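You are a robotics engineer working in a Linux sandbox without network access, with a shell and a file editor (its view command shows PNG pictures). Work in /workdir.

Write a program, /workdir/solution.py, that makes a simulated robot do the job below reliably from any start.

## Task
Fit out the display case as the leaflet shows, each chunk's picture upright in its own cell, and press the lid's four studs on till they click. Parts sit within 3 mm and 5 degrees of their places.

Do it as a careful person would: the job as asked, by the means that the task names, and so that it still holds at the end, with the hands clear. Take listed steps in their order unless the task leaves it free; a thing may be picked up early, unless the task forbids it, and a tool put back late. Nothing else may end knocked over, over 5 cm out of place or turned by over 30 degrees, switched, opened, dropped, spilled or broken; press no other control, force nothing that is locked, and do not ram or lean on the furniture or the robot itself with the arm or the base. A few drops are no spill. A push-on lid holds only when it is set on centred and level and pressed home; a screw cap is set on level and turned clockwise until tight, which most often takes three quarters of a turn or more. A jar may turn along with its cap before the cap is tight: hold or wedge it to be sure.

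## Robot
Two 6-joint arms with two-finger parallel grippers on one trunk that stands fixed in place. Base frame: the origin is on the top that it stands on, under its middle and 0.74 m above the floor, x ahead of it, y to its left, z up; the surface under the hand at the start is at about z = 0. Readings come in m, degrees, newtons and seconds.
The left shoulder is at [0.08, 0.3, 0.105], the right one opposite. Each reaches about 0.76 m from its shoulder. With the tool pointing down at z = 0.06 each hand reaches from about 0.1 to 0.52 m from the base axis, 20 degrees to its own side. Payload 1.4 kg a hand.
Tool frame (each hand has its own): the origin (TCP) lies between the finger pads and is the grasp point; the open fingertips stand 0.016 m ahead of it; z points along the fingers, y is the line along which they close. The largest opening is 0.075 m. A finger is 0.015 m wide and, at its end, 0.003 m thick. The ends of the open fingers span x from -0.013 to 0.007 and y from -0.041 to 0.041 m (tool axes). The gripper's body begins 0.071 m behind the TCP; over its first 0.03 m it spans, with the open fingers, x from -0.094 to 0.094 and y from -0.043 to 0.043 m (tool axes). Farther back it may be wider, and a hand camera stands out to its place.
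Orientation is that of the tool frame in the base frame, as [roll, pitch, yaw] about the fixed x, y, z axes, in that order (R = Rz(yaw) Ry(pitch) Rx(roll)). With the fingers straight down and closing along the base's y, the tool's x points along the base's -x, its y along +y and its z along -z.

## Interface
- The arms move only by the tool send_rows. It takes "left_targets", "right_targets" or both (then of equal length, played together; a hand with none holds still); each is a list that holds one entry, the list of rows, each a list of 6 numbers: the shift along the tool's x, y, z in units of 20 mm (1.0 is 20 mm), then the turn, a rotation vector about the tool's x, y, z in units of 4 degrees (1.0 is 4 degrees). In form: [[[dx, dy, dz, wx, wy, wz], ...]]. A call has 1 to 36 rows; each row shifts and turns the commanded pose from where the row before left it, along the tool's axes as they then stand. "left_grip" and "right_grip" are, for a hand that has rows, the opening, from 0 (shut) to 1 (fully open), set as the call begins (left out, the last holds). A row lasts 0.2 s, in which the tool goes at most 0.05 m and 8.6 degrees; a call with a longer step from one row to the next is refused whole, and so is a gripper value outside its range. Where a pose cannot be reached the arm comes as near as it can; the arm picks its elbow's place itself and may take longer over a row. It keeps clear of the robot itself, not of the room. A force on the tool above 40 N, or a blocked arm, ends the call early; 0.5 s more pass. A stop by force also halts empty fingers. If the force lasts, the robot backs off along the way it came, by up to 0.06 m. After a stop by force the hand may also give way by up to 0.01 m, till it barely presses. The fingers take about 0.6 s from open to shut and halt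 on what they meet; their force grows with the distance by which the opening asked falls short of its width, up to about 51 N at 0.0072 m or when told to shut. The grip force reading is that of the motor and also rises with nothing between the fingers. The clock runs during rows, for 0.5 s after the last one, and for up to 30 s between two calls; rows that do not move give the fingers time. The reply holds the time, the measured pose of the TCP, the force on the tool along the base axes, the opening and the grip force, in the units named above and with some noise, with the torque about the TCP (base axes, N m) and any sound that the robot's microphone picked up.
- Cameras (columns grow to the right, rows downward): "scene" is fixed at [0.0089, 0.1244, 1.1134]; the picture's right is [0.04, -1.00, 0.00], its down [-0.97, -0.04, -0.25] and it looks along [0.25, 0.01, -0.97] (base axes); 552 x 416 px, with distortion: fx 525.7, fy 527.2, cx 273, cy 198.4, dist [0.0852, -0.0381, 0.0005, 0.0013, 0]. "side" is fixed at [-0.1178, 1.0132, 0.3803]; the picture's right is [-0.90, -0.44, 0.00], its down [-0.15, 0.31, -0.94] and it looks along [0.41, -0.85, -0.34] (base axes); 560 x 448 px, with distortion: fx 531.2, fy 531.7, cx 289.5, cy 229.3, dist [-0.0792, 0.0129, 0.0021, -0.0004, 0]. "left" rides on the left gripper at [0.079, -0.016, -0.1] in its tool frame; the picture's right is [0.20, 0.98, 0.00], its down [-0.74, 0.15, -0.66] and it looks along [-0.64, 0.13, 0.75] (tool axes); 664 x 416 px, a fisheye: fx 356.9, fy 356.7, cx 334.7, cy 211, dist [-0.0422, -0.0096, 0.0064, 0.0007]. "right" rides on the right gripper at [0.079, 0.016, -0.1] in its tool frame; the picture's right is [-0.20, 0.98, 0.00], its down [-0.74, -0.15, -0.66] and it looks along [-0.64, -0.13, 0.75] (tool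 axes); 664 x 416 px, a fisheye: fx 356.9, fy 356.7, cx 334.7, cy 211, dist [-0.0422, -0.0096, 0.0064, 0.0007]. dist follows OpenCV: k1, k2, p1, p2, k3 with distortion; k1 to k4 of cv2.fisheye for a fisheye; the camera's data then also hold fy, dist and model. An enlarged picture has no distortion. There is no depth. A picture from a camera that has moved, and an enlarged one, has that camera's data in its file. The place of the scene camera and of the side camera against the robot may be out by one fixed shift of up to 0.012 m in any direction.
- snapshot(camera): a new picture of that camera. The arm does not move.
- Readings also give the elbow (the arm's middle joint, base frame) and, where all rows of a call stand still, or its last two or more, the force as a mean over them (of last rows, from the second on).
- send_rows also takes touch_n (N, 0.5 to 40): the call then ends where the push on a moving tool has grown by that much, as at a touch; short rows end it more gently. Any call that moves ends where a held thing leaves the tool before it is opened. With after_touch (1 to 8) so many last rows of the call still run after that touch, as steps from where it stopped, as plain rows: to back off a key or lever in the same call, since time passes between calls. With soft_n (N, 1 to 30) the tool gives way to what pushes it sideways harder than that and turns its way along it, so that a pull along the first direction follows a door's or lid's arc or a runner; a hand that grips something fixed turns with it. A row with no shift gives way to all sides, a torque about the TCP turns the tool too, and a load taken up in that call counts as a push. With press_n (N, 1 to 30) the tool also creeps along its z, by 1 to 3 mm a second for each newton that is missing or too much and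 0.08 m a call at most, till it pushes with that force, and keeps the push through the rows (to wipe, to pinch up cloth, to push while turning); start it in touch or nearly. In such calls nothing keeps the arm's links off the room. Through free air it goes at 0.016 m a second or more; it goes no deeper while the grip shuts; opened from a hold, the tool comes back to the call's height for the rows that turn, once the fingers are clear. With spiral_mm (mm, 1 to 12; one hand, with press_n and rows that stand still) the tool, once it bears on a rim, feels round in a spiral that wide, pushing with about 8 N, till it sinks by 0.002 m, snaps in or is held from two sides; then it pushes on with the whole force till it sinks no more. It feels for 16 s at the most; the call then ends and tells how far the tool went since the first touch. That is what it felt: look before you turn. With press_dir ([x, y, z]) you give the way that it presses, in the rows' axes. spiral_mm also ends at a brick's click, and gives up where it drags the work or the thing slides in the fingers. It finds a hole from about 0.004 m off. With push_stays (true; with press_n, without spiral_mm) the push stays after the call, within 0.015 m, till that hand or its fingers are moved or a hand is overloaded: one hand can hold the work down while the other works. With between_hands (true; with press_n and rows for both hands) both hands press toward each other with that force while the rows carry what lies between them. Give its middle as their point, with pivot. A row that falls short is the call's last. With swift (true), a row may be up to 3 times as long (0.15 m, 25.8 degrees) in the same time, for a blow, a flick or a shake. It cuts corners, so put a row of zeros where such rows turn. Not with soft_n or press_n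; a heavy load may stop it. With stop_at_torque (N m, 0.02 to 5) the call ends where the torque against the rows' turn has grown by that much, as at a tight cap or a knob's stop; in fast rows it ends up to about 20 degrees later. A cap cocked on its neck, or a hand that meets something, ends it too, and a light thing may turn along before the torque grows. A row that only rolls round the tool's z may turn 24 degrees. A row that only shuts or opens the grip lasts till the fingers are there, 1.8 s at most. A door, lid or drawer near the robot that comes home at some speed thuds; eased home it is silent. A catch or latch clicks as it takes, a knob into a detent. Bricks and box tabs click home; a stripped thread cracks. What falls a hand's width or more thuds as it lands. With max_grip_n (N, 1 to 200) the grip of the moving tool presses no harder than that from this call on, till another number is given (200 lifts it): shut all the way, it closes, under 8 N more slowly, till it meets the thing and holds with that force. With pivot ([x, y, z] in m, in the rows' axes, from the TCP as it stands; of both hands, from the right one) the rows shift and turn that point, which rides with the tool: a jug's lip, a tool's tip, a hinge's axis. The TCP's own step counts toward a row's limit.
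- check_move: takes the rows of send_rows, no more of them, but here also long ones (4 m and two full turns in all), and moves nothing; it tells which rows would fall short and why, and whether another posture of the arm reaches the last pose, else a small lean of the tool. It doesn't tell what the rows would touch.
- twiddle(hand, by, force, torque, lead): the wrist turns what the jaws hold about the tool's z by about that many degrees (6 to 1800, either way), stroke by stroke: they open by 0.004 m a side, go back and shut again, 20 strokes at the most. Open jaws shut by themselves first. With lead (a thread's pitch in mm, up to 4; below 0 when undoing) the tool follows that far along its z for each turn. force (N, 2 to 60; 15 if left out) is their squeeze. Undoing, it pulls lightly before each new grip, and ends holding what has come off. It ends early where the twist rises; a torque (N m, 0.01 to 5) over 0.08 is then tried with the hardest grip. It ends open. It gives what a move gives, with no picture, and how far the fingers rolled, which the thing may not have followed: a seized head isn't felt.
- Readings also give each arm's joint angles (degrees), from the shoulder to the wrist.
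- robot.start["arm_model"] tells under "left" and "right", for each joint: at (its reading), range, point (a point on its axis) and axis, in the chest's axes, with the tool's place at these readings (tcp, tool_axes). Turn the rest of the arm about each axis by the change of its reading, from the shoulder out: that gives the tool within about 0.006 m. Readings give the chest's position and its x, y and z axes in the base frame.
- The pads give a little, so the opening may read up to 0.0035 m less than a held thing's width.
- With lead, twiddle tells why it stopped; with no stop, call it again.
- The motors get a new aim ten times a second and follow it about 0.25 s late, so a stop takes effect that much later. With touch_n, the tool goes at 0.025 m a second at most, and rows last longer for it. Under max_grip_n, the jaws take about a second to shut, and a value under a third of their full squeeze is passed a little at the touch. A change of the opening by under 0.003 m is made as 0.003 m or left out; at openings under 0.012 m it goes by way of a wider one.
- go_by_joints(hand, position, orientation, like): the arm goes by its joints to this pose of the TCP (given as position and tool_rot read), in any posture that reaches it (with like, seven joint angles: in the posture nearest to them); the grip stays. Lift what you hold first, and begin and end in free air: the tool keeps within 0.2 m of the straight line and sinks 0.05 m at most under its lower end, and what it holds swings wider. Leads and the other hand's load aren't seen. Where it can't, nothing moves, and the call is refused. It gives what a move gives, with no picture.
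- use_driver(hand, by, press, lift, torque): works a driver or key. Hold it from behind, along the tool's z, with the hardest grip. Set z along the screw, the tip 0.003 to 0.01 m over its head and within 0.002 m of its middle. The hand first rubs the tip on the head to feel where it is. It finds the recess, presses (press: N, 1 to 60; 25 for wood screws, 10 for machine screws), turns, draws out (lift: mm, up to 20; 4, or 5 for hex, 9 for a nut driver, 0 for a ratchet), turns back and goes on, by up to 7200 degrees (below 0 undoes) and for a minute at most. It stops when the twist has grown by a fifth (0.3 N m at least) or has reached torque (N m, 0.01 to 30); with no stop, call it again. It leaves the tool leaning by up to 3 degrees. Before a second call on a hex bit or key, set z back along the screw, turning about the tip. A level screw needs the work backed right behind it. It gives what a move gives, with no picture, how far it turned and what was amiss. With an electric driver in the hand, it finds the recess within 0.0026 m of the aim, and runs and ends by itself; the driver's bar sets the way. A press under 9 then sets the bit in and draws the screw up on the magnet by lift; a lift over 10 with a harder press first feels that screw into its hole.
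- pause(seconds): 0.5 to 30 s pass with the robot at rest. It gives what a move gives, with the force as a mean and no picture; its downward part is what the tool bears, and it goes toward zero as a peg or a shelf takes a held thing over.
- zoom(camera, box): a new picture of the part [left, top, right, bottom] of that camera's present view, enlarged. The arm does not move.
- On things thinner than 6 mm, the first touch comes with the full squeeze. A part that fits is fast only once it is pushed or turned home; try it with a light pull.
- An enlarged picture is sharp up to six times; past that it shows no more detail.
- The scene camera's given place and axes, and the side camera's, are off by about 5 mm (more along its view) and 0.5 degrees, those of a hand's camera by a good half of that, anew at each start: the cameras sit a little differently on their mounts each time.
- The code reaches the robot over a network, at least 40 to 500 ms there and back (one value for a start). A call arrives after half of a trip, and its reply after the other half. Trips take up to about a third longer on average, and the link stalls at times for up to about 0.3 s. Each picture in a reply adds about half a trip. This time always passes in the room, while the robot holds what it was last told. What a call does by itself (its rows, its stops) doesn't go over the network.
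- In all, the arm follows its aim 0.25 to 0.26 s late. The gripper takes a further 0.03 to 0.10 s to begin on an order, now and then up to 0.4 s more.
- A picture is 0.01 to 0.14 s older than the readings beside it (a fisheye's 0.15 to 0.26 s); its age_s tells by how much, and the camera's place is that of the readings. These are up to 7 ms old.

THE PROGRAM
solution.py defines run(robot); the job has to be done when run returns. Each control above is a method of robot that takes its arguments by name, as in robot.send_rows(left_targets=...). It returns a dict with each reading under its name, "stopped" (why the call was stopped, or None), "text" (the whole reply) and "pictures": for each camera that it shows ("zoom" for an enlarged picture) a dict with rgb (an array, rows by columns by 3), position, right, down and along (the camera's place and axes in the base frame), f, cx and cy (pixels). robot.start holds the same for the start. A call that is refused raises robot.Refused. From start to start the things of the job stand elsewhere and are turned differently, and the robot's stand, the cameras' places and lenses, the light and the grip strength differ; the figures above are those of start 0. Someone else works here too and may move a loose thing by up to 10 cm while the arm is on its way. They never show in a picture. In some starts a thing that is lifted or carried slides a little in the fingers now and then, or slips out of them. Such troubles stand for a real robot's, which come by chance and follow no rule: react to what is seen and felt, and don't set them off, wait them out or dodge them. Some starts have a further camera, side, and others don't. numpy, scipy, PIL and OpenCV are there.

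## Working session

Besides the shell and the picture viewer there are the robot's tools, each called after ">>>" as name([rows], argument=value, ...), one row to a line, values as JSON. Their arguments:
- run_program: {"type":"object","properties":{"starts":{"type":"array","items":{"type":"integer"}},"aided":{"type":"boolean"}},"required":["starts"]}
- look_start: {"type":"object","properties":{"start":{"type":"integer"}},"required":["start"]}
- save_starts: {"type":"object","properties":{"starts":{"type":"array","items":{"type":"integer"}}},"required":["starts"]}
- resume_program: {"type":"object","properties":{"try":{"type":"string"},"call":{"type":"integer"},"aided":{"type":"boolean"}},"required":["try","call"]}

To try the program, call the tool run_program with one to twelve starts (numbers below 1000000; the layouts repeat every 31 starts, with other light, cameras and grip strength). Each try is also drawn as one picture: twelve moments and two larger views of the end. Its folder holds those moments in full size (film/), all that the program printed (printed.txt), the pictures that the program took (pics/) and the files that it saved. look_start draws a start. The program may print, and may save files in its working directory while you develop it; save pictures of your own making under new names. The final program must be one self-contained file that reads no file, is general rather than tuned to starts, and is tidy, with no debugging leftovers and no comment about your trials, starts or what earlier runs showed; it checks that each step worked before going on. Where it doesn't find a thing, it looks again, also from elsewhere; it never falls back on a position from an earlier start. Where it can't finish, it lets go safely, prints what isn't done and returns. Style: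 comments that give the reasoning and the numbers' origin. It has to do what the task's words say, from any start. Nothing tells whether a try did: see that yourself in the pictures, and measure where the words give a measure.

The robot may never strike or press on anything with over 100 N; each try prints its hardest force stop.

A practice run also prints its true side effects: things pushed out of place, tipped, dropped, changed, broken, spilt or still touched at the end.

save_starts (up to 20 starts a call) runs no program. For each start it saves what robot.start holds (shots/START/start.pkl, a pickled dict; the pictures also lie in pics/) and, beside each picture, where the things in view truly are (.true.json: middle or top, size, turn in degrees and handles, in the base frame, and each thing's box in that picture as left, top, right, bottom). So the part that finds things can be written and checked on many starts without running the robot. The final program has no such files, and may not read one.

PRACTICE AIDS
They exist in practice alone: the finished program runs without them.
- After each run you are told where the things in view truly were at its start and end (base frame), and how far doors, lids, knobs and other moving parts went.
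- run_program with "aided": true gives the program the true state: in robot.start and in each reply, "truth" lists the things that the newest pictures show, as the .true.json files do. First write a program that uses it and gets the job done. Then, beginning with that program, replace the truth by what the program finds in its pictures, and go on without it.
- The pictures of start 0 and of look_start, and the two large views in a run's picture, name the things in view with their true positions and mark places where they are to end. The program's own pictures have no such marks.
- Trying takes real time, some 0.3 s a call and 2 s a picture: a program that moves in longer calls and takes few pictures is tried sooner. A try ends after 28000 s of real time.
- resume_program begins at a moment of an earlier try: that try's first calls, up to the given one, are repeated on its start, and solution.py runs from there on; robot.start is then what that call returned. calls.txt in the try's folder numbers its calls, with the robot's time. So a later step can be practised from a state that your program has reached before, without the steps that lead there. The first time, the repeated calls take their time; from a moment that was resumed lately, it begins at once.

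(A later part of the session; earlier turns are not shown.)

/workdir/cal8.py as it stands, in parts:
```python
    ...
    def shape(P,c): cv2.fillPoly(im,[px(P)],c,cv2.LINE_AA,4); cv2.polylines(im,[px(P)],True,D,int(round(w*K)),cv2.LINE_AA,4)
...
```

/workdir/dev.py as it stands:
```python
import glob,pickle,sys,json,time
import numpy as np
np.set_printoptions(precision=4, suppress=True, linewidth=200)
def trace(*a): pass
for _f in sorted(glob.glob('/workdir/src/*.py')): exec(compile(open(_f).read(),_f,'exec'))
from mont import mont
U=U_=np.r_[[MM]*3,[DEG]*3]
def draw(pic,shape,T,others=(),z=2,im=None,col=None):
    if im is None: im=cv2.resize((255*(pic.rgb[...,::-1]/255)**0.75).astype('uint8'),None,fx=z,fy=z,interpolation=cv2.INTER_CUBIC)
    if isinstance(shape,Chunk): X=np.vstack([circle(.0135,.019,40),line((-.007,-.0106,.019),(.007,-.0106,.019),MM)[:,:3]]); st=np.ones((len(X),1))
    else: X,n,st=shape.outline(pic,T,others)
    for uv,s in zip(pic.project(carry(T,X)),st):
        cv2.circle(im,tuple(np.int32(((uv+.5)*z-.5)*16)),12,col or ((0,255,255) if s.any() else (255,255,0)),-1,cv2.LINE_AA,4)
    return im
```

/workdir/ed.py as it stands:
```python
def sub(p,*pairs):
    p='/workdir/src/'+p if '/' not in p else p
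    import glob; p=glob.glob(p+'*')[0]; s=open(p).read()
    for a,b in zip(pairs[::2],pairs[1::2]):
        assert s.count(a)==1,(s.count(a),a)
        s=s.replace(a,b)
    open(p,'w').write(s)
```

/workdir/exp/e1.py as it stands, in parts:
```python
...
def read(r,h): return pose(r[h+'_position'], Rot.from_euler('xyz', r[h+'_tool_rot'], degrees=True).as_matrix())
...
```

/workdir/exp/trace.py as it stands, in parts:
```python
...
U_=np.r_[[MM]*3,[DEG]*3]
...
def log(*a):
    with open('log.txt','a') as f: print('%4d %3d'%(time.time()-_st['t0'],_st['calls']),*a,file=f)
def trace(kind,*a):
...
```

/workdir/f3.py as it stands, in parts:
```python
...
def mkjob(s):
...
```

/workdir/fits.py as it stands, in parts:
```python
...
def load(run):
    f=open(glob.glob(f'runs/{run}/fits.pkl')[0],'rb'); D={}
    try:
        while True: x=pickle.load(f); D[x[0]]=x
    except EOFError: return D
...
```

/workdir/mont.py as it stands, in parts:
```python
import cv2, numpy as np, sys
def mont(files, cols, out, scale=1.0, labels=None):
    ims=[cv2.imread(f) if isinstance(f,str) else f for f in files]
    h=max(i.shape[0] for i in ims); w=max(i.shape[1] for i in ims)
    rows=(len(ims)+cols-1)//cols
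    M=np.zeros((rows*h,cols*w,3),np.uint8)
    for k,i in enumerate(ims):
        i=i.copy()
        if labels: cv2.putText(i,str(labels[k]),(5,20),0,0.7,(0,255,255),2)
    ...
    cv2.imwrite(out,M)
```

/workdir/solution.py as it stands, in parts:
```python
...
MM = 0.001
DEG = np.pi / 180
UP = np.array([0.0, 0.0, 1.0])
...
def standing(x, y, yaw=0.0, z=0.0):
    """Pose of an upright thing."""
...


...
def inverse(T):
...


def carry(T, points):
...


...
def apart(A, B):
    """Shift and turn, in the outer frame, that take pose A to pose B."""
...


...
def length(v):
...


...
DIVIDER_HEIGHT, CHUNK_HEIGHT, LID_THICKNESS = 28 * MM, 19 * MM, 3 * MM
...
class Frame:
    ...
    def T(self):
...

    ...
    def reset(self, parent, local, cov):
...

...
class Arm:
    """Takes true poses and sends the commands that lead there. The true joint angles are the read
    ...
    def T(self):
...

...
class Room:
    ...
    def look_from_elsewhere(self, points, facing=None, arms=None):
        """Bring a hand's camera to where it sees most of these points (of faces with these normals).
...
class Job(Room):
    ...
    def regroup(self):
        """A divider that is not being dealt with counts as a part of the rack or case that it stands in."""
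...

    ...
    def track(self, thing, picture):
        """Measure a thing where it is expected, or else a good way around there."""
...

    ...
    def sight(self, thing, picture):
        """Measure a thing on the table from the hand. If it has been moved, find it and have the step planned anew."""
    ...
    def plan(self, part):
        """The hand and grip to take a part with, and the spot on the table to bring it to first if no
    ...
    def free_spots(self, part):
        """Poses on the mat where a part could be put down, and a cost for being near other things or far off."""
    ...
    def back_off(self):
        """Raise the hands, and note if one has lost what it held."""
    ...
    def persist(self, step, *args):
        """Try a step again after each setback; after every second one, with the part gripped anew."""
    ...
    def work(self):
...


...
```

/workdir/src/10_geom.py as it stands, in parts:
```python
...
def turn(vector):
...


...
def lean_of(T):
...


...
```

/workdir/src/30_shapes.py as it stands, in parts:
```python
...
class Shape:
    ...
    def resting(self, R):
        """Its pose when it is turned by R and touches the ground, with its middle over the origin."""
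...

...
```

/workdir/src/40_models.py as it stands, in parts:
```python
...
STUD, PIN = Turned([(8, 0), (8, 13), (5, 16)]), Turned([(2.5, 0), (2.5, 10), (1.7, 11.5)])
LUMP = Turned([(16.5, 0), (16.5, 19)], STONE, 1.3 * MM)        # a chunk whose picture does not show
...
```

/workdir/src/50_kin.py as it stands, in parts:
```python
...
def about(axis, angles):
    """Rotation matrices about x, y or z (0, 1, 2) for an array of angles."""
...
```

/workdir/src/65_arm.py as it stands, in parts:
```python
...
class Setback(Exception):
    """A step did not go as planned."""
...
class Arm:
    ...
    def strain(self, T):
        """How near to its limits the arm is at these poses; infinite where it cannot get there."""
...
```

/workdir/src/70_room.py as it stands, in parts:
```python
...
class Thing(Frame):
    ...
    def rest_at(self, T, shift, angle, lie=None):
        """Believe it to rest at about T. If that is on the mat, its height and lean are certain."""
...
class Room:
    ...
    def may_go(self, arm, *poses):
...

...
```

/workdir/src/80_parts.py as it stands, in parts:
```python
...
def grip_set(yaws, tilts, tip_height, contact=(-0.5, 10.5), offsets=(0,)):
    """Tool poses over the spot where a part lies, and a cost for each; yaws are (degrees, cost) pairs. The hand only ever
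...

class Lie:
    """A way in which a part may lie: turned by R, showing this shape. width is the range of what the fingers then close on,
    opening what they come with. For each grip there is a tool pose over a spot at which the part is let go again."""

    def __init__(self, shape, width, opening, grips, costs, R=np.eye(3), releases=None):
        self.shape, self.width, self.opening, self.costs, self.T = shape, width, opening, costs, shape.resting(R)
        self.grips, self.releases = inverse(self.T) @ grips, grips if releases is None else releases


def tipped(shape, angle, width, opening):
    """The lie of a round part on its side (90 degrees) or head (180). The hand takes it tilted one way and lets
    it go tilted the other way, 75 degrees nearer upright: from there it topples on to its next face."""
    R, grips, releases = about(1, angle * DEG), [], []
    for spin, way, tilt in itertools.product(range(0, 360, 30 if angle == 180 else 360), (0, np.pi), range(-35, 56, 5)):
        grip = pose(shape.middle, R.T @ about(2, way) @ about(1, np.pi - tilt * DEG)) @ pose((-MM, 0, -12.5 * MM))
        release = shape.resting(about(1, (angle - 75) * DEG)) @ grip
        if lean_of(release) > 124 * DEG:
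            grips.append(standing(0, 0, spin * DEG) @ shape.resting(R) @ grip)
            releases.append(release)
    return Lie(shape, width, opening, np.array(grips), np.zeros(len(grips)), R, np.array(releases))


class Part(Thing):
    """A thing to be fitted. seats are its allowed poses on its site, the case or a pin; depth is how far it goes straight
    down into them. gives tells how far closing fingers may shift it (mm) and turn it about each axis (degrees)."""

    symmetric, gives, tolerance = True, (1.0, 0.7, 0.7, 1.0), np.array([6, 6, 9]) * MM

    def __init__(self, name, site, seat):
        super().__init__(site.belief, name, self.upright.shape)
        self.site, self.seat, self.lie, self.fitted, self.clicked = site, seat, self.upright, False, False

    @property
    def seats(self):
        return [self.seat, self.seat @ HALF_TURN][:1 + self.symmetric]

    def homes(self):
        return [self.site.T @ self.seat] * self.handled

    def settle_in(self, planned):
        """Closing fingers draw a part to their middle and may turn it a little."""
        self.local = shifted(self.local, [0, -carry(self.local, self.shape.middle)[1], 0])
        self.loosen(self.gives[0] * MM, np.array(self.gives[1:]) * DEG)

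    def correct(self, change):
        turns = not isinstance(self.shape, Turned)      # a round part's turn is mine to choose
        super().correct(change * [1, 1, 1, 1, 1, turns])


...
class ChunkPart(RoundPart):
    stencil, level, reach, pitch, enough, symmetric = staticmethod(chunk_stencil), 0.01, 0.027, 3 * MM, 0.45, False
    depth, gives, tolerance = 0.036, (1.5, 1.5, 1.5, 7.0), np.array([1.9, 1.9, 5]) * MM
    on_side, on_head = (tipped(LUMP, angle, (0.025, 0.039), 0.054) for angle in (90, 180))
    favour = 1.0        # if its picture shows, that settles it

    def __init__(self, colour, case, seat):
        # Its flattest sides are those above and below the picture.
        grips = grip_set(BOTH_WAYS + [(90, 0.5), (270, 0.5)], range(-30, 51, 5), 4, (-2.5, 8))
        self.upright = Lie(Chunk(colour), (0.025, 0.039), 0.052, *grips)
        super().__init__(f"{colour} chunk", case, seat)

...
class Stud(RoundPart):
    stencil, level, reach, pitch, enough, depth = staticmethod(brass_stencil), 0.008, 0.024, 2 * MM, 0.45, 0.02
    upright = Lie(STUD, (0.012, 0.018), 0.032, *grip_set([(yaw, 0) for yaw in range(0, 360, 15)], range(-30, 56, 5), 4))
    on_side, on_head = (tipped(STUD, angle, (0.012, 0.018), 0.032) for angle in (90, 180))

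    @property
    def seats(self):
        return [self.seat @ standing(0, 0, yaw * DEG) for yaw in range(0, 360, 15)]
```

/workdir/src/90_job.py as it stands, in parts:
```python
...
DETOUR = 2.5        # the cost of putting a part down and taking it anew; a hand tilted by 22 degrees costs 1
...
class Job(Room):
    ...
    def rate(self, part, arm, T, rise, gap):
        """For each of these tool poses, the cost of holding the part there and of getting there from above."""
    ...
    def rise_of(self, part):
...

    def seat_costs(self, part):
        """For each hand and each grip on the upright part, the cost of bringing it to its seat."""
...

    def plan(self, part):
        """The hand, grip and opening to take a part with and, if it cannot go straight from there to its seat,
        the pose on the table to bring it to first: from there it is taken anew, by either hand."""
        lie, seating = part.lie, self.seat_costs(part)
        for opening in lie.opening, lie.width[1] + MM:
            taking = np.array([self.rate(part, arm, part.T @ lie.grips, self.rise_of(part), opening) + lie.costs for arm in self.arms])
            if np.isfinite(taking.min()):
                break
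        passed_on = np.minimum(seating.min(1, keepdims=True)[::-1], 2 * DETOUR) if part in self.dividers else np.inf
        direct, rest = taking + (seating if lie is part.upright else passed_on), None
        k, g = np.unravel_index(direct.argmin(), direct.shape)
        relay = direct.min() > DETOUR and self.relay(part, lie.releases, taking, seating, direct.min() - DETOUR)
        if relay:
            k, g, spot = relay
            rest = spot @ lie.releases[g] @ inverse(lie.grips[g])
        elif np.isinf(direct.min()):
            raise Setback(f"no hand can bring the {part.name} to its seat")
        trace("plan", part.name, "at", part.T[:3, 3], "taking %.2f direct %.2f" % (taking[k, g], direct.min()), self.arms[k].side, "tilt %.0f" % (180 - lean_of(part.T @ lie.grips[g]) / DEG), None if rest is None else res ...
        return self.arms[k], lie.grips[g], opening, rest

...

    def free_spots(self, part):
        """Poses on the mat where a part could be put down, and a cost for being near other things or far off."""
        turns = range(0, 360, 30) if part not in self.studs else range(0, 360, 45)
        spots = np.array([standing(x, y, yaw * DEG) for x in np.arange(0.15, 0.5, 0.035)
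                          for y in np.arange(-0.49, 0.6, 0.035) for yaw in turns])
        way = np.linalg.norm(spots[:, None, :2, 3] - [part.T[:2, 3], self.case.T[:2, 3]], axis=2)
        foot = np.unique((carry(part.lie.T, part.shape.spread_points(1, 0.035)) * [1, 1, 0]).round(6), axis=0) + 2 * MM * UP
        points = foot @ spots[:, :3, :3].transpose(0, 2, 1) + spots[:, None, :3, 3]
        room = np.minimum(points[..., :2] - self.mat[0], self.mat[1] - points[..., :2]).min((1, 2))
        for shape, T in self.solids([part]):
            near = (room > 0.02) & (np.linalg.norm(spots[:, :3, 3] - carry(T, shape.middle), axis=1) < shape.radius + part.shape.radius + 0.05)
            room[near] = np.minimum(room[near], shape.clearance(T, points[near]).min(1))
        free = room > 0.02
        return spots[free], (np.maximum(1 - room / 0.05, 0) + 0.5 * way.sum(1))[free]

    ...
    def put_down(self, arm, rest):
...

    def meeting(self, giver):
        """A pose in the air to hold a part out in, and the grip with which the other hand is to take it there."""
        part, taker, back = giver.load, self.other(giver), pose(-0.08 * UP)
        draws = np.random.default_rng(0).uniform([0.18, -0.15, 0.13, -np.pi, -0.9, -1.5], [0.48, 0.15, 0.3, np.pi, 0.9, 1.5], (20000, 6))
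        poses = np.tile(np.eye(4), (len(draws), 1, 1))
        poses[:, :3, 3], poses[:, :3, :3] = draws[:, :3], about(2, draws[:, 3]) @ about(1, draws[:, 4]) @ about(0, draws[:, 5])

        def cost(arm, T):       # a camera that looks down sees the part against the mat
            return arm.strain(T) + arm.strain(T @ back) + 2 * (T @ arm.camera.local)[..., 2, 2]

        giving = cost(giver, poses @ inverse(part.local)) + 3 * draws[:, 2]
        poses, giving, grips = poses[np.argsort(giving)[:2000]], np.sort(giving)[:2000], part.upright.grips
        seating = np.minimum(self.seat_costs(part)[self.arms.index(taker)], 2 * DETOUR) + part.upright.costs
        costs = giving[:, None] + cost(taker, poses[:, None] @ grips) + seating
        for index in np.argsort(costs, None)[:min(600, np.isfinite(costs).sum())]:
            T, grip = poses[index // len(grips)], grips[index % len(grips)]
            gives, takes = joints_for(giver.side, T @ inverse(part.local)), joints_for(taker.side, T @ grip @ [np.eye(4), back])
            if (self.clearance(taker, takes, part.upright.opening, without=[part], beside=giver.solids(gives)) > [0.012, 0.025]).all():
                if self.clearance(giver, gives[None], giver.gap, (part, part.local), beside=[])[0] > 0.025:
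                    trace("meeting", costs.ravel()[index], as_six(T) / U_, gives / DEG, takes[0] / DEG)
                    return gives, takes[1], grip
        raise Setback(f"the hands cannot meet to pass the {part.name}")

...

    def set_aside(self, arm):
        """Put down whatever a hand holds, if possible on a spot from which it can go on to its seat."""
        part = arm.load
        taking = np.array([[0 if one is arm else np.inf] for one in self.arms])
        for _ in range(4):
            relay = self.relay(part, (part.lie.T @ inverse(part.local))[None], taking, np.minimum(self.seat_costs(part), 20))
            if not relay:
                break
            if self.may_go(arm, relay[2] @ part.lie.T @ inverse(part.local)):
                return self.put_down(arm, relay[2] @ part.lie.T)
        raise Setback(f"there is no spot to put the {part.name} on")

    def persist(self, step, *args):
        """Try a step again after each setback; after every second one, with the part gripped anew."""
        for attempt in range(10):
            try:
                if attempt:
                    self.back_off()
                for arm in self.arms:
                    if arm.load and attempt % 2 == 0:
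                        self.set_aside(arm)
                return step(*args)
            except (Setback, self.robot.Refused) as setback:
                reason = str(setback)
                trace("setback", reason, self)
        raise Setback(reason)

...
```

```bash
cd /workdir && cat > /tmp/e.py <<'EOF'
from ed import sub
sub('90','''        for part in self.parts:
            self.persist(self.install, part)
''','''        for part in self.parts:
            if part is self.lid:
                self.persist(self.inspect_chunks)
                for chunk in self.chunks:
                    self.persist(self.install, chunk)
            self.persist(self.install, part)

    def finish(self):
        """Let go of anything still held, fold the arms away, and tell what is left to do."""
        for arm in self.arms:
            with contextlib.suppress(Setback):
                self.persist(self.park, arm)
        return [part.name for part in self.parts if not (part.clicked if part in self.studs else part.fitted)]


def run(robot):
    job = Job(robot)
    try:
        job.work()
    except Setback as setback:
        print(f"Giving up: {setback}.")
        job.back_off()
    undone = job.finish()
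    print("Not fitted: " + ", ".join(undone) if undone else "The display case is fitted out and its studs have clicked.")
''','''    def install(self, part):''','''    def inspect_chunks(self):
        """Before the lid goes on, look the chunks over; one that has strayed from its place is to be set anew."""
        unseen = list(self.chunks)
        for _ in range(3):
            picture, shown = self.look_from_elsewhere(np.array([carry(chunk.T, CHUNK_HEIGHT * UP) for chunk in unseen]))
            if picture is None:
                return
            self.sight(self.case, picture)
            for chunk in list(itertools.compress(unseen, shown)):
                if self.track(chunk, picture):
                    unseen.remove(chunk)
                    off = apart(chunk.seat, chunk.local)
                    trace("inspected", chunk.name, off / U_)
                    chunk.fitted = length(off[:2]) < 2.7 * MM and abs(off[5]) < 4.5 * DEG
            if not unseen:
                return

    def install(self, part):''')
EOF
PYTHONPATH=. python /tmp/e.py
cat > src/00_head.py <<'EOF'
"""Fit out the display case: four dividers, eight picture chunks, the lid and its four studs.

The arms' readings are off by millimetres and degrees, and the slots leave half a millimetre, so every
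part is aimed by sight: models of the things are fitted to the pictures, and one Kalman filter joins
these fits with the readings. A step that does not check out raises Setback and is planned anew.

Lengths are in metres and angles in radians, unless a comment says otherwise.
"""

EOF
cat > build.sh <<'EOF'
#!/bin/bash
# build.sh final | exp-name
cd /workdir
if [ "$1" = final ]; then cat src/*.py | grep -v '^ *trace(' > ${2:-solution.py}; python -m py_compile ${2:-solution.py}
else cat src/*.py exp/trace.py exp/$1.py > solution.py; python -m py_compile solution.py; fi
EOF
chmod +x build.sh
cat > exp/e5.py <<'EOF'
import traceback
_run=run
def run(robot):
    try: _run(robot); log('DONE')
    except Exception: log(traceback.format_exc())
EOF
cat > exp/e9.py <<'EOF'
# forced slips of dividers
import traceback
_send=Arm.send; _rng=np.random.default_rng(int(time.time()*1000)%100000); _arm={'left':0}
def send(self,commands,gap=None,**o):
    if _arm['left']>0 and self.load and self.load.lie is self.load.upright and gap is None and not o:
        if len(commands)>=_arm['left']:
            k=_arm['left']; _arm['left']=0
            _send(self,commands[:k]); log('DROP',self.load.name,self.T[:3,3])
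            _send(self,commands[k:k+3] or [self.command]*3,self.gap+0.007); _send(self,[self.command]*4,0.0); self.command=self.reading
            return 'dropped'
        _arm['left']-=len(commands)
    return _send(self,commands,gap,**o)
Arm.send=send
def run(robot):
    try:
        job=Job(robot); job.persist(job.survey); job.persist(job.find_front)
        for part in PARTS(job):
            _arm['left']=int(_rng.integers(4,30))
            job.persist(job.install,part)
        log('DONE')
    except Exception: log(traceback.format_exc())
PARTS=lambda job: job.dividers
EOF
export OMP_NUM_THREADS=1
cat > t1.py <<'EOF'
from f3 import *
job,miss=mkjob(int(sys.argv[1])); dev.trace=lambda k,*a: print(k,*a) if k in('plan','meeting') else None
for part in job.parts:
    t0=time.time()
    if part in job.dividers: part.known=True; job.regroup()
    if not part.known: continue
    try: job.plan(part)
    except Setback as e: print(e)
    if time.time()-t0>3: print(time.time()-t0)
    if part in job.dividers[:2]:
        sp,c=job.free_spots(part); s=sp[c.argmin()]; part.rest_at(s@part.flat.T,MM,DEG,part.flat); part.handled=True
        arm,grip,op,rest=job.plan(part); part.reset(arm,inverse(grip),np.eye(6)*1e-6); arm.load=part; t0=time.time(); job.meeting(arm); print(time.time()-t0); arm.load=None; part.lie=part.upright; part.shape=part.lie.shape
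    if part in (job.chunks[0],job.studs[0]):
        for lie in part.on_side,part.on_head:
            part.rest_at(standing(*part.T[:2,3])@lie.T,MM,DEG,lie); part.handled=True; t0=time.time(); print(job.plan(part)[3][:3],time.time()-t0)
        part.lie=part.upright; part.shape=part.lie.shape
    part.reset(part.site,part.seat,np.eye(6)*1e-8)
    if part in job.dividers: part.known=False; job.regroup()
EOF
python t1.py 3
```

```text
plan long divider at [0.343  0.5152 0.0045] taking 0.00 direct 0.00 left tilt 0 None
plan long divider at [0.416 0.595 0.003] taking 2.11 direct 3.37 left tilt 20 None
meeting 2.8751797800042915 [193.3182  19.0325 148.6882  29.5093   1.7273 -35.8064] [-33.937  -12.561  126.6351  38.0443  56.6721 -33.2605] [ 44.4948  -9.4218 114.3427  50.571  -24.2472  84.0072]
1.0720040798187256
plan short divider 1 at [0.311  0.5152 0.0045] taking 0.00 direct 0.00 left tilt 0 None
plan short divider 1 at [0.213  0.3271 0.003 ] taking 1.28 direct 6.28 left tilt 0 [0.213  0.3271]
meeting 3.423724674151054 [243.3702   1.2375 138.8052  40.1692  16.7656   0.7142] [-30.5694   4.5525 112.5897  36.5529  44.6917 -54.9076] [ 40.9498 -11.8773 116.2773  44.1489 -25.4001  54.7215]
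0.22019696235656738
plan short divider 2 at [0.279  0.5153 0.0045] taking 0.00 direct 0.00 left tilt 0 None
plan short divider 3 at [0.247  0.5153 0.0045] taking 0.00 direct 0.00 left tilt 0 None
plan red chunk at [ 0.2008 -0.2053  0.    ] taking 0.50 direct 1.53 right tilt 0 None
plan red chunk at [ 0.1913 -0.2053  0.0165] taking 1.38 direct inf right tilt 25 [0.1512 0.0329]
[[-0.483  -0.866  -0.1294  0.1512]
 [ 0.8365 -0.5     0.2241  0.0329]
 [-0.2588  0.      0.9659  0.0043]] 4.027014970779419
plan red chunk at [ 0.1913 -0.2053  0.019 ] taking 0.05 direct inf right tilt 25 [0.1546 0.0271]
[[ 0.866   0.1294 -0.483   0.1546]
 [ 0.5    -0.2241  0.8365  0.0271]
 [ 0.     -0.9659 -0.2588  0.0209]] 0.7639291286468506
plan yellow chunk at [ 0.3168 -0.1669  0.    ] taking 1.29 direct 2.98 right tilt 25 None
plan blue chunk at [ 0.2499 -0.1296 -0.    ] taking 0.96 direct 1.45 left tilt 15 None
plan pink chunk at [ 0.328 -0.35  -0.   ] taking 0.55 direct inf right tilt 5 [0.15 0.  ]
plan green chunk at [ 0.1947 -0.2743  0.    ] taking 0.50 direct 1.34 right tilt 0 None
plan black chunk at [ 0.3048 -0.0303  0.    ] taking 0.55 direct 0.83 left tilt 5 None
plan orange chunk at [ 0.1562 -0.098   0.    ] taking 0.56 direct 1.63 left tilt 5 None
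plan purple chunk at [ 0.2377 -0.0341  0.    ] taking 0.07 direct 1.12 left tilt 0 None
plan lid at [ 0.5118 -0.171  -0.    ] taking 1.86 direct 2.82 right tilt 30 None
plan stud 1 at [ 0.4348  0.3927 -0.    ] taking 0.00 direct 0.00 left tilt 0 NoneTraceback (most recent call last):
  File "/workdir/t1.py", line 15, in <module>
    part.rest_at(standing(*part.T[:2,3])@lie.T,MM,DEG,lie); part.handled=True; t0=time.time(); print(job.plan(part)[3][:3],time.time()-t0)
                                                                                                     ~~~~~~~~^^^^^^
  File "/workdir/src/90_job.py", line 164, in plan
    raise Setback(f"no hand can bring the {part.name} to its seat")
dev.Setback: no hand can bring the stud 1 to its seat
```

```bash
cd /workdir && cat > /tmp/e.py <<'EOF'
from ed import sub
s=open('src/80_parts.py').read()
a=s.index('class Lie:'); b=s.index('class Part(Thing):')
s=s[:a]+'''class Lie:
    """A way in which a part may lie: turned by R and showing this shape. grips are tool poses in the part's frame,
    width is the range of what the fingers then close on, and opening what they come with."""

    def __init__(self, shape, width, opening, grips, costs, R=np.eye(3)):
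        self.shape, self.width, self.opening, self.costs, self.T = shape, width, opening, costs, shape.resting(R)
        self.grips = inverse(self.T) @ grips


class Tipped(Lie):
    """A round part on its side (90 degrees) or on its head (180)."""

    def __init__(self, shape, angle, width, opening):
        R, yaws = about(1, angle * DEG), [(yaw, 0) for yaw in range(0, 360, 30 if angle == 180 else 180)]
        tip_height = carry(shape.resting(R), shape.middle)[2] / MM - 6.2
        super().__init__(shape, width, opening, *grip_set(yaws, range(-35, 56, 5), tip_height, (1, 12.5)), R)

    def rolled(self, grip):
        """The hand can tilt over by 75 degrees without meeting the table; let go so, the part topples on to its next face."""
        ways = [self.shape.resting(self.T[:3, :3] @ turn(angle * DEG * grip[:3, 1])) for angle in (-75, 75)]
        return min(ways, key=lambda T: 2 * lean_of(T) + lean_of(T @ grip))

    def can_roll(self, grip):
        T = self.rolled(grip) @ grip
        return -36 < np.arctan2(-T[2, 0], -T[2, 2]) / DEG < 51


'''+s[b:]
s=s.replace("    on_side, on_head = (tipped(LUMP, angle, (0.025, 0.039), 0.054)","    on_side, on_head = (Tipped(LUMP, angle, (0.025, 0.039), 0.054)").replace("(tipped(STUD","(Tipped(STUD")
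open('src/80_parts.py','w').write(s)
s=open('src/90_job.py').read()
a=s.index('    def plan(self'); b=s.index('    def free_spots(self')
s=s[:a]+'''    def onward_costs(self, part):
        """For each hand and each grip on a part as it lies, the cost of going on from there."""
        if isinstance(part.lie, Tipped):
            return np.array([[0 if part.lie.can_roll(grip) else np.inf for grip in part.lie.grips]] * 2)
        seating = self.seat_costs(part)
        if part.lie is part.upright:
            return seating
        return np.minimum(seating.min(1, keepdims=True)[::-1], DETOUR) + 0 * part.lie.costs       # the other hand takes it over

    def plan(self, part):
        """The hand, grip and opening to take a part with and, if it cannot well go on from there,
        the pose on the table to bring it to first: from there it is taken anew, by either hand."""
        lie, onward = part.lie, self.onward_costs(part)
        for opening in lie.opening, lie.width[1] + MM:
            taking = np.array([self.rate(part, arm, part.T @ lie.grips, self.rise_of(part), opening) + lie.costs for arm in self.arms])
            if np.isfinite(taking.min()):
                break
        direct = taking + onward
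        relay = direct.min() > taking.min() + DETOUR and self.relay(
            part, (lie.T @ lie.grips, taking), (lie.T @ lie.grips, onward + lie.costs), direct.min() - DETOUR)
        if not relay and np.isinf(direct.min()):
            raise Setback(f"no hand can bring the {part.name} to its seat")
        k, g, spot = relay or (*np.unravel_index(direct.argmin(), direct.shape), None)
        trace("plan", part.name, "at", part.T[:3, 3], "taking %.2f direct %.2f" % (taking[k, g], direct.min()), self.arms[k].side, "tilt %.0f" % (180 - lean_of(part.T @ lie.grips[g]) / DEG), None if spot is None else spot[:2, 3])
        return self.arms[k], lie.grips[g], opening, spot @ lie.T if relay else None

    def relay(self, part, leaving, retaking, bound=np.inf):
        """The cheapest hand, grip and spot on the mat to leave a part at for taking it anew, if any is under the bound.
        Each of the two is given as tool poses over the spot, and their costs so far for each hand."""
        if np.isinf(leaving[1].min() + retaking[1].min()):
            return None
        spots, crowding = self.free_spots(part)
        rough, best = crowding.copy(), None
        for grips, costs in leaving, retaking:
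            useful = costs < costs.min() + 1.0
            rough += np.hstack([arm.strain(spots[:, None] @ grips[some]) + cost[some]
                                for arm, some, cost in zip(self.arms, useful, costs)]).min(1)
        for count, s in enumerate(np.argsort(rough)[:150]):
            if rough[s] >= bound or (count > 8 and bound < rough[s] + 0.5):
                break
            first, second = (costs + [self.rate(part, arm, spots[s] @ grips, 0.02, part.lie.opening) for arm in self.arms]
                             for grips, costs in (leaving, retaking))
            if first.min() + second.min() + crowding[s] < bound:
                bound, best = first.min() + second.min() + crowding[s], (*np.unravel_index(first.argmin(), first.shape), spots[s])
        return best

'''+s[b:]
a=s.index('    def set_aside(self'); b=s.index('    def persist(self')
s=s[:a]+s[b:]
s=s.replace('''    def meeting(self''','''    def set_aside(self, arm):
        """Put down what a hand holds where it can best go on to its seat; a tipped part is rolled over, if it can be."""
        part, grip = arm.load, inverse(arm.load.local)
        only_this = np.array([[0 if one is arm else np.inf] for one in self.arms])
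        retaking = part.upright.grips, np.minimum(self.seat_costs(part), 20) + part.upright.costs
        rests = [part.lie.rolled(grip)] * 3 if isinstance(part.lie, Tipped) else []
        for rest in rests + [part.lie.T] * 3:
            relay = self.relay(part, ((rest @ grip)[None], only_this), retaking)
            if relay and self.may_go(arm, relay[2] @ rest @ grip):
                return self.put_down(arm, relay[2] @ rest)
        raise Setback(f"there is no spot to put the {part.name} on")

    def meeting(self''')
open('src/90_job.py','w').write(s)
sub('/workdir/t1.py',"print(job.plan(part)[3][:3],time.time()-t0)","print(job.plan(part)[3] is None,time.time()-t0)")
EOF
PYTHONPATH=. python /tmp/e.py; export OMP_NUM_THREADS=1; python t1.py 3 | grep -v "yellow\|blue\|pink\|green\|black\|orange\|purple" ; ./build.sh e9
```

```text
plan long divider at [0.343  0.5152 0.0045] taking 0.00 direct 0.00 left tilt 0 None
plan long divider at [0.416 0.595 0.003] taking 2.11 direct 3.37 left tilt 20 None
meeting 2.8751797800042915 [193.3182  19.0325 148.6882  29.5093   1.7273 -35.8064] [-33.937  -12.561  126.6351  38.0443  56.6721 -33.2605] [ 44.4948  -9.4218 114.3427  50.571  -24.2472  84.0072]
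1.0550634860992432
plan short divider 1 at [0.311  0.5152 0.0045] taking 0.00 direct 0.00 left tilt 0 None
plan short divider 1 at [0.213  0.3271 0.003 ] taking 1.28 direct 3.78 left tilt 0 None
meeting 3.423724674151054 [243.3702   1.2375 138.8052  40.1692  16.7656   0.7142] [-30.5694   4.5525 112.5897  36.5529  44.6917 -54.9076] [ 40.9498 -11.8773 116.2773  44.1489 -25.4001  54.7215]
0.22711443901062012
plan short divider 2 at [0.279  0.5153 0.0045] taking 0.00 direct 0.00 left tilt 0 None
plan short divider 3 at [0.247  0.5153 0.0045] taking 0.00 direct 0.00 left tilt 0 None
plan red chunk at [ 0.2008 -0.2053  0.    ] taking 0.50 direct 1.53 right tilt 0 None
plan red chunk at [ 0.1913 -0.2053  0.0165] taking 2.67 direct 2.67 right tilt 25 None
True 0.07263660430908203Traceback (most recent call last):
  File "/workdir/t1.py", line 15, in <module>
    part.rest_at(standing(*part.T[:2,3])@lie.T,MM,DEG,lie); part.handled=True; t0=time.time(); print(job.plan(part)[3] is None,time.time()-t0)
                                                                                                     ~~~~~~~~^^^^^^
  File "/workdir/src/90_job.py", line 169, in plan
    raise Setback(f"no hand can bring the {part.name} to its seat")
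dev.Setback: no hand can bring the red chunk to its seat
```

```bash
cd /workdir && export OMP_NUM_THREADS=1; python - <<'EOF'
from dev import *
l=ChunkPart.on_head
print(l.T,[ (round(np.arctan2(-(l.T@g)[2,0],-(l.T@g)[2,2])/DEG),round(lean_of(l.rolled(g)@g)/DEG),l.can_roll(g)) for g in l.grips[:19]])
EOF
```

```text
[[-1.     0.     0.    -0.   ]
 [ 0.     1.     0.     0.   ]
 [-0.     0.    -1.     0.019]
 [ 0.     0.     0.     1.   ]] [(-35, 70, np.False_), (-30, 75, np.False_), (-25, 80, np.False_), (-20, 85, np.False_), (-15, 90, np.False_), (-10, 95, np.False_), (-5, 100, np.False_), (0, 105, np.False_), (5, 100, np.False_), (10, 95, np.False_), (15, 90, np.False_), (20, 85, np.False_), (25, 80, np.False_), (30, 75, np.False_), (35, 70, np.False_), (40, 65, np.False_), (45, 60, np.False_), (50, 55, np.False_), (55, 50, np.False_)]
```

>>> run_program(starts=[21,23,24,25,26,27,28,29], aided=true)

```text
start 21: the program ran to its end; ended at 75 s after 40 calls; force stops 0; side effects: none; picture: runs/025_start21/film.png
truly, at the start (base frame, m): display case middle [0.35, 0.204, 0.024], turned -92.0 degrees; long divider middle [0.393, 0.543, 0.019], turned -88.0 degrees; short divider middle [0.297, 0.539, 0.019], turned -88.0 degrees; short divider middle [0.329, 0.54, 0.019], turned -88.0 degrees; short divider middle [0.361, 0.542, 0.019], turned -88.0 degrees; red painted chunk middle [0.172, -0.129, 0.01], turned -131.0 degrees; yellow painted chunk middle [0.142, 0.211, 0.01], turned -62.0 degrees; blue painted chunk middle [0.288, -0.194, 0.01], turned -143.0 degrees; pink painted chunk middle [0.105, 0.088, 0.01], turned -15.0 degrees; green painted chunk middle [0.455, 0.019, 0.01], turned 158.0 degrees; black painted chunk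 middle [0.358, -0.122, 0.01], turned -55.0 degrees; orange painted chunk middle [0.293, -0.019, 0.01], turned -67.0 degrees; purple painted chunk middle [0.231, 0.253, 0.01], turned -163.0 degrees; clear lid middle [0.528, -0.184, 0.012], turned -114.0 degrees; press stud middle [0.197, 0.352, 0.008], turned -89.0 degrees; press stud middle [0.457, 0.424, 0.008], turned 108.0 degrees
truly, at the end (base frame, m): display case middle [0.35, 0.204, 0.024], turned -92.0 degrees; long divider middle [0.366, 0.203, 0.039], turned -91.0 degrees; short divider middle [0.297, 0.539, 0.019], turned -88.0 degrees; short divider middle [0.329, 0.54, 0.019], turned -88.0 degrees; short divider middle [0.361, 0.542, 0.019], turned -88.0 degrees; red painted chunk middle [0.172, -0.129, 0.01], turned -131.0 degrees; yellow painted chunk middle [0.142, 0.211, 0.01], turned -62.0 degrees; blue painted chunk middle [0.288, -0.194, 0.01], turned -143.0 degrees; pink painted chunk middle [0.105, 0.088, 0.01], turned -15.0 degrees; green painted chunk middle [0.455, 0.019, 0.01], turned 158.0 degrees; black painted chunk middle [0.358, -0.122, 0.01], turned -55.0 degrees; orange painted chunk middle [0.293, -0.019, 0.01], turned -67.0 degrees; purple painted chunk middle [0.231, 0.253, 0.01], turned -163.0 degrees; clear lid middle [0.528, -0.184, 0.012], turned -114.0 degrees; press stud middle [0.197, 0.352, 0.008], turned -89.0 degrees; press stud middle [0.457, 0.424, 0.008], turned 108.0 degrees

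start 23: the program ran to its end; ended at 89 s after 38 calls; force stops 0; side effects: none; picture: runs/025_start23/film.png
truly, at the start (base frame, m): display case middle [0.351, 0.188, 0.024], turned -90.0 degrees; long divider middle [0.312, 0.588, 0.019], turned -61.0 degrees; short divider middle [0.228, 0.541, 0.019], turned -61.0 degrees; short divider middle [0.256, 0.556, 0.019], turned -61.0 degrees; short divider middle [0.284, 0.572, 0.019], turned -61.0 degrees; red painted chunk middle [0.243, -0.008, 0.01], turned 18.0 degrees; yellow painted chunk middle [0.23, 0.2, 0.01], turned 135.0 degrees; blue painted chunk middle [0.241, -0.124, 0.01], turned 138.0 degrees; pink painted chunk middle [0.097, -0.01, 0.01], turned 104.0 degrees; green painted chunk middle [0.32, -0.322, 0.01], turned -32.0 degrees; black painted chunk middle [0.264, -0.289, 0.01], turned 91.0 degrees; orange painted chunk middle [0.305, -0.047, 0.01], turned -95.0 degrees; purple painted chunk middle [0.478, 0.165, 0.01], turned -127.0 degrees; clear lid middle [0.536, -0.155, 0.012], turned -68.0 degrees; press stud middle [0.158, 0.344, 0.008], turned -76.0 degrees; press stud middle [0.435, 0.372, 0.008], turned 71.0 degrees
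truly, at the end (base frame, m): display case middle [0.351, 0.188, 0.024], turned -90.0 degrees; long divider middle [0.371, 0.194, 0.026], turned -92.0 degrees; short divider middle [0.228, 0.541, 0.019], turned -61.0 degrees; short divider middle [0.256, 0.556, 0.019], turned -61.0 degrees; short divider middle [0.284, 0.572, 0.019], turned -61.0 degrees; red painted chunk middle [0.243, -0.008, 0.01], turned 18.0 degrees; yellow painted chunk middle [0.23, 0.2, 0.01], turned 135.0 degrees; blue painted chunk middle [0.241, -0.124, 0.01], turned 138.0 degrees; pink painted chunk middle [0.097, -0.01, 0.01], turned 104.0 degrees; green painted chunk middle [0.32, -0.322, 0.01], turned -32.0 degrees; black painted chunk middle [0.264, -0.289, 0.01], turned 91.0 degrees; orange painted chunk middle [0.305, -0.047, 0.01], turned -95.0 degrees; purple painted chunk middle [0.478, 0.165, 0.01], turned -127.0 degrees; clear lid middle [0.536, -0.155, 0.012], turned -68.0 degrees; press stud middle [0.158, 0.344, 0.008], turned -76.0 degrees; press stud middle [0.435, 0.372, 0.008], turned 71.0 degrees

start 24: the program ran to its end; ended at 173 s after 56 calls; force stops 0; side effects: case long is still touched; picture: runs/025_start24/film.png
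truly, at the start (base frame, m): display case middle [0.333, -0.023, 0.024], turned 99.0 degrees; long divider middle [0.371, 0.352, 0.019], turned -88.0 degrees; short divider middle [0.275, 0.349, 0.019], turned -88.0 degrees; short divider middle [0.307, 0.35, 0.019], turned -88.0 degrees; short divider middle [0.339, 0.351, 0.019], turned -88.0 degrees; red painted chunk middle [0.49, -0.141, 0.01], turned 46.0 degrees; yellow painted chunk middle [0.376, -0.223, 0.01], turned 151.0 degrees; blue painted chunk middle [0.318, -0.421, 0.01], turned -19.0 degrees; pink painted chunk middle [0.176, -0.061, 0.01], turned 156.0 degrees; green painted chunk middle [0.17, -0.219, 0.01], turned 119.0 degrees; black painted chunk middle [0.261, -0.528, 0.01], turned 112.0 degrees; orange painted chunk middle [0.391, -0.565, 0.01], turned -131.0 degrees; purple painted chunk middle [0.211, -0.384, 0.01], turned -154.0 degrees; clear lid middle [0.509, -0.366, 0.012], turned 84.0 degrees; press stud middle [0.084, 0.091, 0.008], turned 161.0 degrees; press stud middle [0.255, 0.228, 0.008], turned -10.0 degrees
truly, at the end (base frame, m): display case middle [0.333, -0.023, 0.024], turned 99.0 degrees; long divider middle [0.319, -0.017, 0.089], turned -78.0 degrees; short divider middle [0.275, 0.349, 0.019], turned -88.0 degrees; short divider middle [0.307, 0.35, 0.019], turned -88.0 degrees; short divider middle [0.339, 0.351, 0.019], turned -88.0 degrees; red painted chunk middle [0.49, -0.141, 0.01], turned 46.0 degrees; yellow painted chunk middle [0.376, -0.223, 0.01], turned 151.0 degrees; blue painted chunk middle [0.318, -0.421, 0.01], turned -19.0 degrees; pink painted chunk middle [0.176, -0.061, 0.01], turned 156.0 degrees; green painted chunk middle [0.17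, -0.219, 0.01], turned 119.0 degrees; black painted chunk middle [0.261, -0.528, 0.01], turned 112.0 degrees; orange painted chunk middle [0.391, -0.565, 0.01], turned -131.0 degrees; purple painted chunk middle [0.211, -0.384, 0.01], turned -154.0 degrees; clear lid middle [0.509, -0.366, 0.012], turned 84.0 degrees; press stud middle [0.084, 0.091, 0.008], turned 161.0 degrees; press stud middle [0.255, 0.228, 0.008], turned -10.0 degrees

start 25: the program ran to its end; ended at 104 s after 48 calls; force stops 0; side effects: case long is still touched; picture: runs/025_start25/film.png
truly, at the start (base frame, m): display case middle [0.359, 0.214, 0.024], turned -95.0 degrees; long divider middle [0.262, 0.529, 0.019], turned -106.0 degrees; short divider middle [0.169, 0.555, 0.019], turned -106.0 degrees; short divider middle [0.2, 0.547, 0.019], turned -106.0 degrees; short divider middle [0.231, 0.538, 0.019], turned -106.0 degrees; red painted chunk middle [0.141, -0.176, 0.01], turned 51.0 degrees; yellow painted chunk middle [0.206, 0.145, 0.01], turned 113.0 degrees; blue painted chunk middle [0.211, -0.2, 0.01], turned -79.0 degrees; pink painted chunk middle [0.093, 0.005, 0.01], turned 0.0 degrees; green painted chunk middle [0.259, -0.033, 0.01], turned 44.0 degrees; black painted chunk middle [0.315, -0.107, 0.01], turned 78.0 degrees; orange painted chunk middle [0.184, -0.276, 0.01], turned -27.0 degrees; purple painted chunk middle [0.229, -0.094, 0.01], turned -145.0 degrees; clear lid middle [0.468, -0.124, 0.012], turned -81.0 degrees; press stud middle [0.634, 0.599, 0.008], turned -45.0 degrees; press stud middle [0.501, 0.328, 0.008], turned -156.0 degrees
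truly, at the end (base frame, m): display case middle [0.359, 0.214, 0.024], turned -95.0 degrees; long divider middle [0.326, 0.427, 0.087], turned -96.0 degrees; short divider middle [0.169, 0.555, 0.019], turned -105.0 degrees; short divider middle [0.2, 0.547, 0.019], turned -105.0 degrees; short divider middle [0.231, 0.538, 0.019], turned -105.0 degrees; red painted chunk middle [0.141, -0.176, 0.01], turned 51.0 degrees; yellow painted chunk middle [0.206, 0.145, 0.01], turned 113.0 degrees; blue painted chunk middle [0.211, -0.2, 0.01], turned -79.0 degrees; pink painted chunk middle [0.093, 0.005, 0.01], turned 0.0 degrees; green painted chunk middle [0.259, -0.033, 0.01], turned 44.0 degrees; black painted chunk middle [0.315, -0.107, 0.01], turned 78.0 degrees; orange painted chunk middle [0.184, -0.276, 0.01], turned -27.0 degrees; purple painted chunk middle [0.229, -0.094, 0.01], turned -145.0 degrees; clear lid middle [0.468, -0.124, 0.012], turned -81.0 degrees; press stud middle [0.634, 0.599, 0.008], turned -45.0 degrees; press stud middle [0.501, 0.328, 0.008], turned -156.0 degrees

start 26: the program ran to its end; ended at 426 s after 184 calls; force stops 0; side effects: case short1 is still touched; picture: runs/025_start26/film.png
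truly, at the start (base frame, m): display case middle [0.301, 0.147, 0.024], turned -1.0 degrees; long divider middle [0.384, 0.382, 0.019], turned -113.0 degrees; short divider middle [0.295, 0.419, 0.019], turned -113.0 degrees; short divider middle [0.325, 0.407, 0.019], turned -113.0 degrees; short divider middle [0.354, 0.395, 0.019], turned -113.0 degrees; red painted chunk middle [0.307, -0.077, 0.01], turned -103.0 degrees; yellow painted chunk middle [0.221, -0.145, 0.01], turned -152.0 degrees; blue painted chunk middle [0.347, -0.229, 0.01], turned -176.0 degrees; pink painted chunk middle [0.299, 0.001, 0.01], turned -156.0 degrees; green painted chunk middle [0.171, -0.251, 0.01], turned 22.0 degrees; black painted chunk middle [0.29, -0.259, 0.01], turned 164.0 degrees; orange painted chunk middle [0.236, -0.036, 0.01], turned 98.0 degrees; purple painted chunk middle [0.152, -0.048, 0.01], turned 132.0 degrees; clear lid middle [0.546, -0.068, 0.012], turned 11.0 degrees; press stud middle [0.264, 0.561, 0.008], turned -77.0 degrees; press stud middle [0.28, 0.297, 0.008], turned 129.0 degrees
truly, at the end (base frame, m): display case middle [0.302, 0.147, 0.024], turned -1.0 degrees; long divider middle [0.302, 0.146, 0.022], turned 178.0 degrees; short divider middle [0.295, 0.42, 0.019], turned -114.0 degrees; short divider middle [0.144, 0.036, 0.089], turned 150.0 degrees; short divider middle [0.302, 0.146, 0.022], turned 88.0 degrees; red painted chunk middle [0.307, -0.077, 0.01], turned -103.0 degrees; yellow painted chunk middle [0.221, -0.145, 0.01], turned -152.0 degrees; blue painted chunk middle [0.347, -0.229, 0.01], turned -176.0 degrees; pink painted chunk middle [0.299, 0.001, 0.01], turned -156.0 degrees; green painted chunk middle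 [0.171, -0.251, 0.01], turned 22.0 degrees; black painted chunk middle [0.29, -0.259, 0.01], turned 164.0 degrees; orange painted chunk middle [0.236, -0.036, 0.01], turned 98.0 degrees; purple painted chunk middle [0.152, -0.048, 0.01], turned 132.0 degrees; clear lid middle [0.546, -0.068, 0.012], turned 11.0 degrees; press stud middle [0.264, 0.561, 0.008], turned -77.0 degrees; press stud middle [0.28, 0.297, 0.008], turned 129.0 degrees

start 27: the program ran to its end; ended at 87 s after 38 calls; force stops 0; side effects: none; picture: runs/025_start27/film.png
truly, at the start (base frame, m): display case middle [0.306, 0.116, 0.024], turned 9.0 degrees; long divider middle [0.319, 0.394, 0.019], turned -73.0 degrees; short divider middle [0.227, 0.366, 0.019], turned -73.0 degrees; short divider middle [0.257, 0.375, 0.019], turned -73.0 degrees; short divider middle [0.288, 0.385, 0.019], turned -73.0 degrees; red painted chunk middle [0.252, -0.109, 0.01], turned 163.0 degrees; yellow painted chunk middle [0.398, -0.308, 0.01], turned -171.0 degrees; blue painted chunk middle [0.207, -0.034, 0.01], turned -84.0 degrees; pink painted chunk middle [0.438, -0.084, 0.01], turned -162.0 degrees; green painted chunk middle [0.084, -0.121, 0.01], turned -147.0 degrees; black painted chunk middle [0.156, -0.269, 0.01], turned 151.0 degrees; orange painted chunk middle [0.194, -0.205, 0.01], turned -105.0 degrees; purple painted chunk middle [0.346, -0.138, 0.01], turned 123.0 degrees; clear lid middle [0.56, -0.318, 0.012], turned -72.0 degrees; press stud middle [0.464, 0.607, 0.008], turned -94.0 degrees; press stud middle [0.389, 0.431, 0.008], turned 51.0 degrees
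truly, at the end (base frame, m): display case middle [0.306, 0.116, 0.024], turned 9.0 degrees; long divider middle [0.301, 0.126, 0.039], turned 9.0 degrees; short divider middle [0.227, 0.366, 0.019], turned -73.0 degrees; short divider middle [0.257, 0.375, 0.019], turned -73.0 degrees; short divider middle [0.288, 0.385, 0.019], turned -73.0 degrees; red painted chunk middle [0.252, -0.109, 0.01], turned 163.0 degrees; yellow painted chunk middle [0.398, -0.308, 0.01], turned -171.0 degrees; blue painted chunk middle [0.207, -0.034, 0.01], turned -84.0 degrees; pink painted chunk middle [0.438, -0.084, 0.01], turned -162.0 degrees; green painted chunk middle [0.084, -0.121, 0.01], turned -147.0 degrees; black painted chunk middle [0.156, -0.269, 0.01], turned 151.0 degrees; orange painted chunk middle [0.194, -0.205, 0.01], turned -105.0 degrees; purple painted chunk middle [0.346, -0.138, 0.01], turned 123.0 degrees; clear lid middle [0.56, -0.318, 0.012], turned -72.0 degrees; press stud middle [0.464, 0.607, 0.008], turned -94.0 degrees; press stud middle [0.389, 0.431, 0.008], turned 51.0 degrees

start 28: the program ran to its end; ended at 437 s after 176 calls; force stops 0; side effects: case short2 is still touched; picture: runs/025_start28/film.png
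truly, at the start (base frame, m): display case middle [0.338, 0.2, 0.024], turned -90.0 degrees; long divider middle [0.318, 0.584, 0.019], turned -67.0 degrees; short divider middle [0.23, 0.546, 0.019], turned -67.0 degrees; short divider middle [0.26, 0.559, 0.019], turned -67.0 degrees; short divider middle [0.289, 0.572, 0.019], turned -67.0 degrees; red painted chunk middle [0.132, 0.081, 0.01], turned -36.0 degrees; yellow painted chunk middle [0.268, -0.153, 0.01], turned -120.0 degrees; blue painted chunk middle [0.338, 0.0, 0.01], turned 75.0 degrees; pink painted chunk middle [0.227, 0.299, 0.01], turned 21.0 degrees; green painted chunk middle [0.436, -0.175, 0.01], turned -94.0 degrees; black painted chunk middle [0.101, -0.179, 0.01], turned 73.0 degrees; orange painted chunk middle [0.299, -0.085, 0.01], turned 79.0 degrees; purple painted chunk middle [0.484, 0.103, 0.01], turned 40.0 degrees; clear lid middle [0.576, -0.123, 0.012], turned -92.0 degrees; press stud middle [0.444, 0.364, 0.008], turned 68.0 degrees; press stud middle [0.287, 0.412, 0.008], turned 53.0 degrees
truly, at the end (base frame, m): display case middle [0.338, 0.201, 0.024], turned -90.0 degrees; long divider middle [0.338, 0.2, 0.022], turned -90.0 degrees; short divider middle [0.23, 0.546, 0.019], turned -67.0 degrees; short divider middle [0.26, 0.559, 0.019], turned -67.0 degrees; short divider middle [0.159, 0.486, 0.088], turned -61.0 degrees; red painted chunk middle [0.132, 0.081, 0.01], turned -36.0 degrees; yellow painted chunk middle [0.268, -0.153, 0.01], turned -120.0 degrees; blue painted chunk middle [0.338, 0.0, 0.01], turned 75.0 degrees; pink painted chunk middle [0.227, 0.299, 0.01], turned 21.0 degrees; green painted chunk middle [0.436, -0.175, 0.01], turned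 -94.0 degrees; black painted chunk middle [0.101, -0.179, 0.01], turned 73.0 degrees; orange painted chunk middle [0.299, -0.085, 0.01], turned 79.0 degrees; purple painted chunk middle [0.484, 0.103, 0.01], turned 40.0 degrees; clear lid middle [0.576, -0.123, 0.012], turned -92.0 degrees; press stud middle [0.444, 0.364, 0.008], turned 68.0 degrees; press stud middle [0.287, 0.412, 0.008], turned 53.0 degrees

start 29: the program ran to its end; ended at 83 s after 39 calls; force stops 0; side effects: none; picture: runs/025_start29/film.png
truly, at the start (base frame, m): display case middle [0.351, 0.208, 0.024], turned -87.0 degrees; long divider middle [0.425, 0.555, 0.019], turned -95.0 degrees; short divider middle [0.329, 0.564, 0.019], turned -95.0 degrees; short divider middle [0.361, 0.561, 0.019], turned -95.0 degrees; short divider middle [0.393, 0.558, 0.019], turned -95.0 degrees; red painted chunk middle [0.451, -0.232, 0.01], turned 151.0 degrees; yellow painted chunk middle [0.215, 0.075, 0.01], turned -155.0 degrees; blue painted chunk middle [0.167, -0.106, 0.01], turned -9.0 degrees; pink painted chunk middle [0.475, 0.151, 0.01], turned 6.0 degrees; green painted chunk middle [0.148, -0.176, 0.01], turned -111.0 degrees; black painted chunk middle [0.205, -0.291, 0.01], turned -19.0 degrees; orange painted chunk middle [0.298, -0.275, 0.01], turned 60.0 degrees; purple painted chunk middle [0.328, -0.077, 0.01], turned -139.0 degrees; clear lid middle [0.556, -0.083, 0.012], turned -10.0 degrees; press stud middle [0.365, 0.444, 0.008], turned 167.0 degrees; press stud middle [0.245, 0.332, 0.008], turned -23.0 degrees
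truly, at the end (base frame, m): display case middle [0.351, 0.208, 0.024], turned -87.0 degrees; long divider middle [0.386, 0.378, 0.01], turned -178.0 degrees; short divider middle [0.329, 0.564, 0.019], turned -95.0 degrees; short divider middle [0.361, 0.561, 0.019], turned -95.0 degrees; short divider middle [0.393, 0.558, 0.019], turned -95.0 degrees; red painted chunk middle [0.451, -0.232, 0.01], turned 151.0 degrees; yellow painted chunk middle [0.215, 0.075, 0.01], turned -155.0 degrees; blue painted chunk middle [0.167, -0.106, 0.01], turned -9.0 degrees; pink painted chunk middle [0.475, 0.151, 0.01], turned 6.0 degrees; green painted chunk middle [0.148, -0.176, 0.01], turned -111.0 degrees; black painted chunk middle [0.205, -0.291, 0.01], turned -19.0 degrees; orange painted chunk middle [0.298, -0.275, 0.01], turned 60.0 degrees; purple painted chunk middle [0.328, -0.077, 0.01], turned -139.0 degrees; clear lid middle [0.556, -0.083, 0.012], turned -10.0 degrees; press stud middle [0.365, 0.444, 0.008], turned 167.0 degrees; press stud middle [0.245, 0.332, 0.008], turned -23.0 degrees
```

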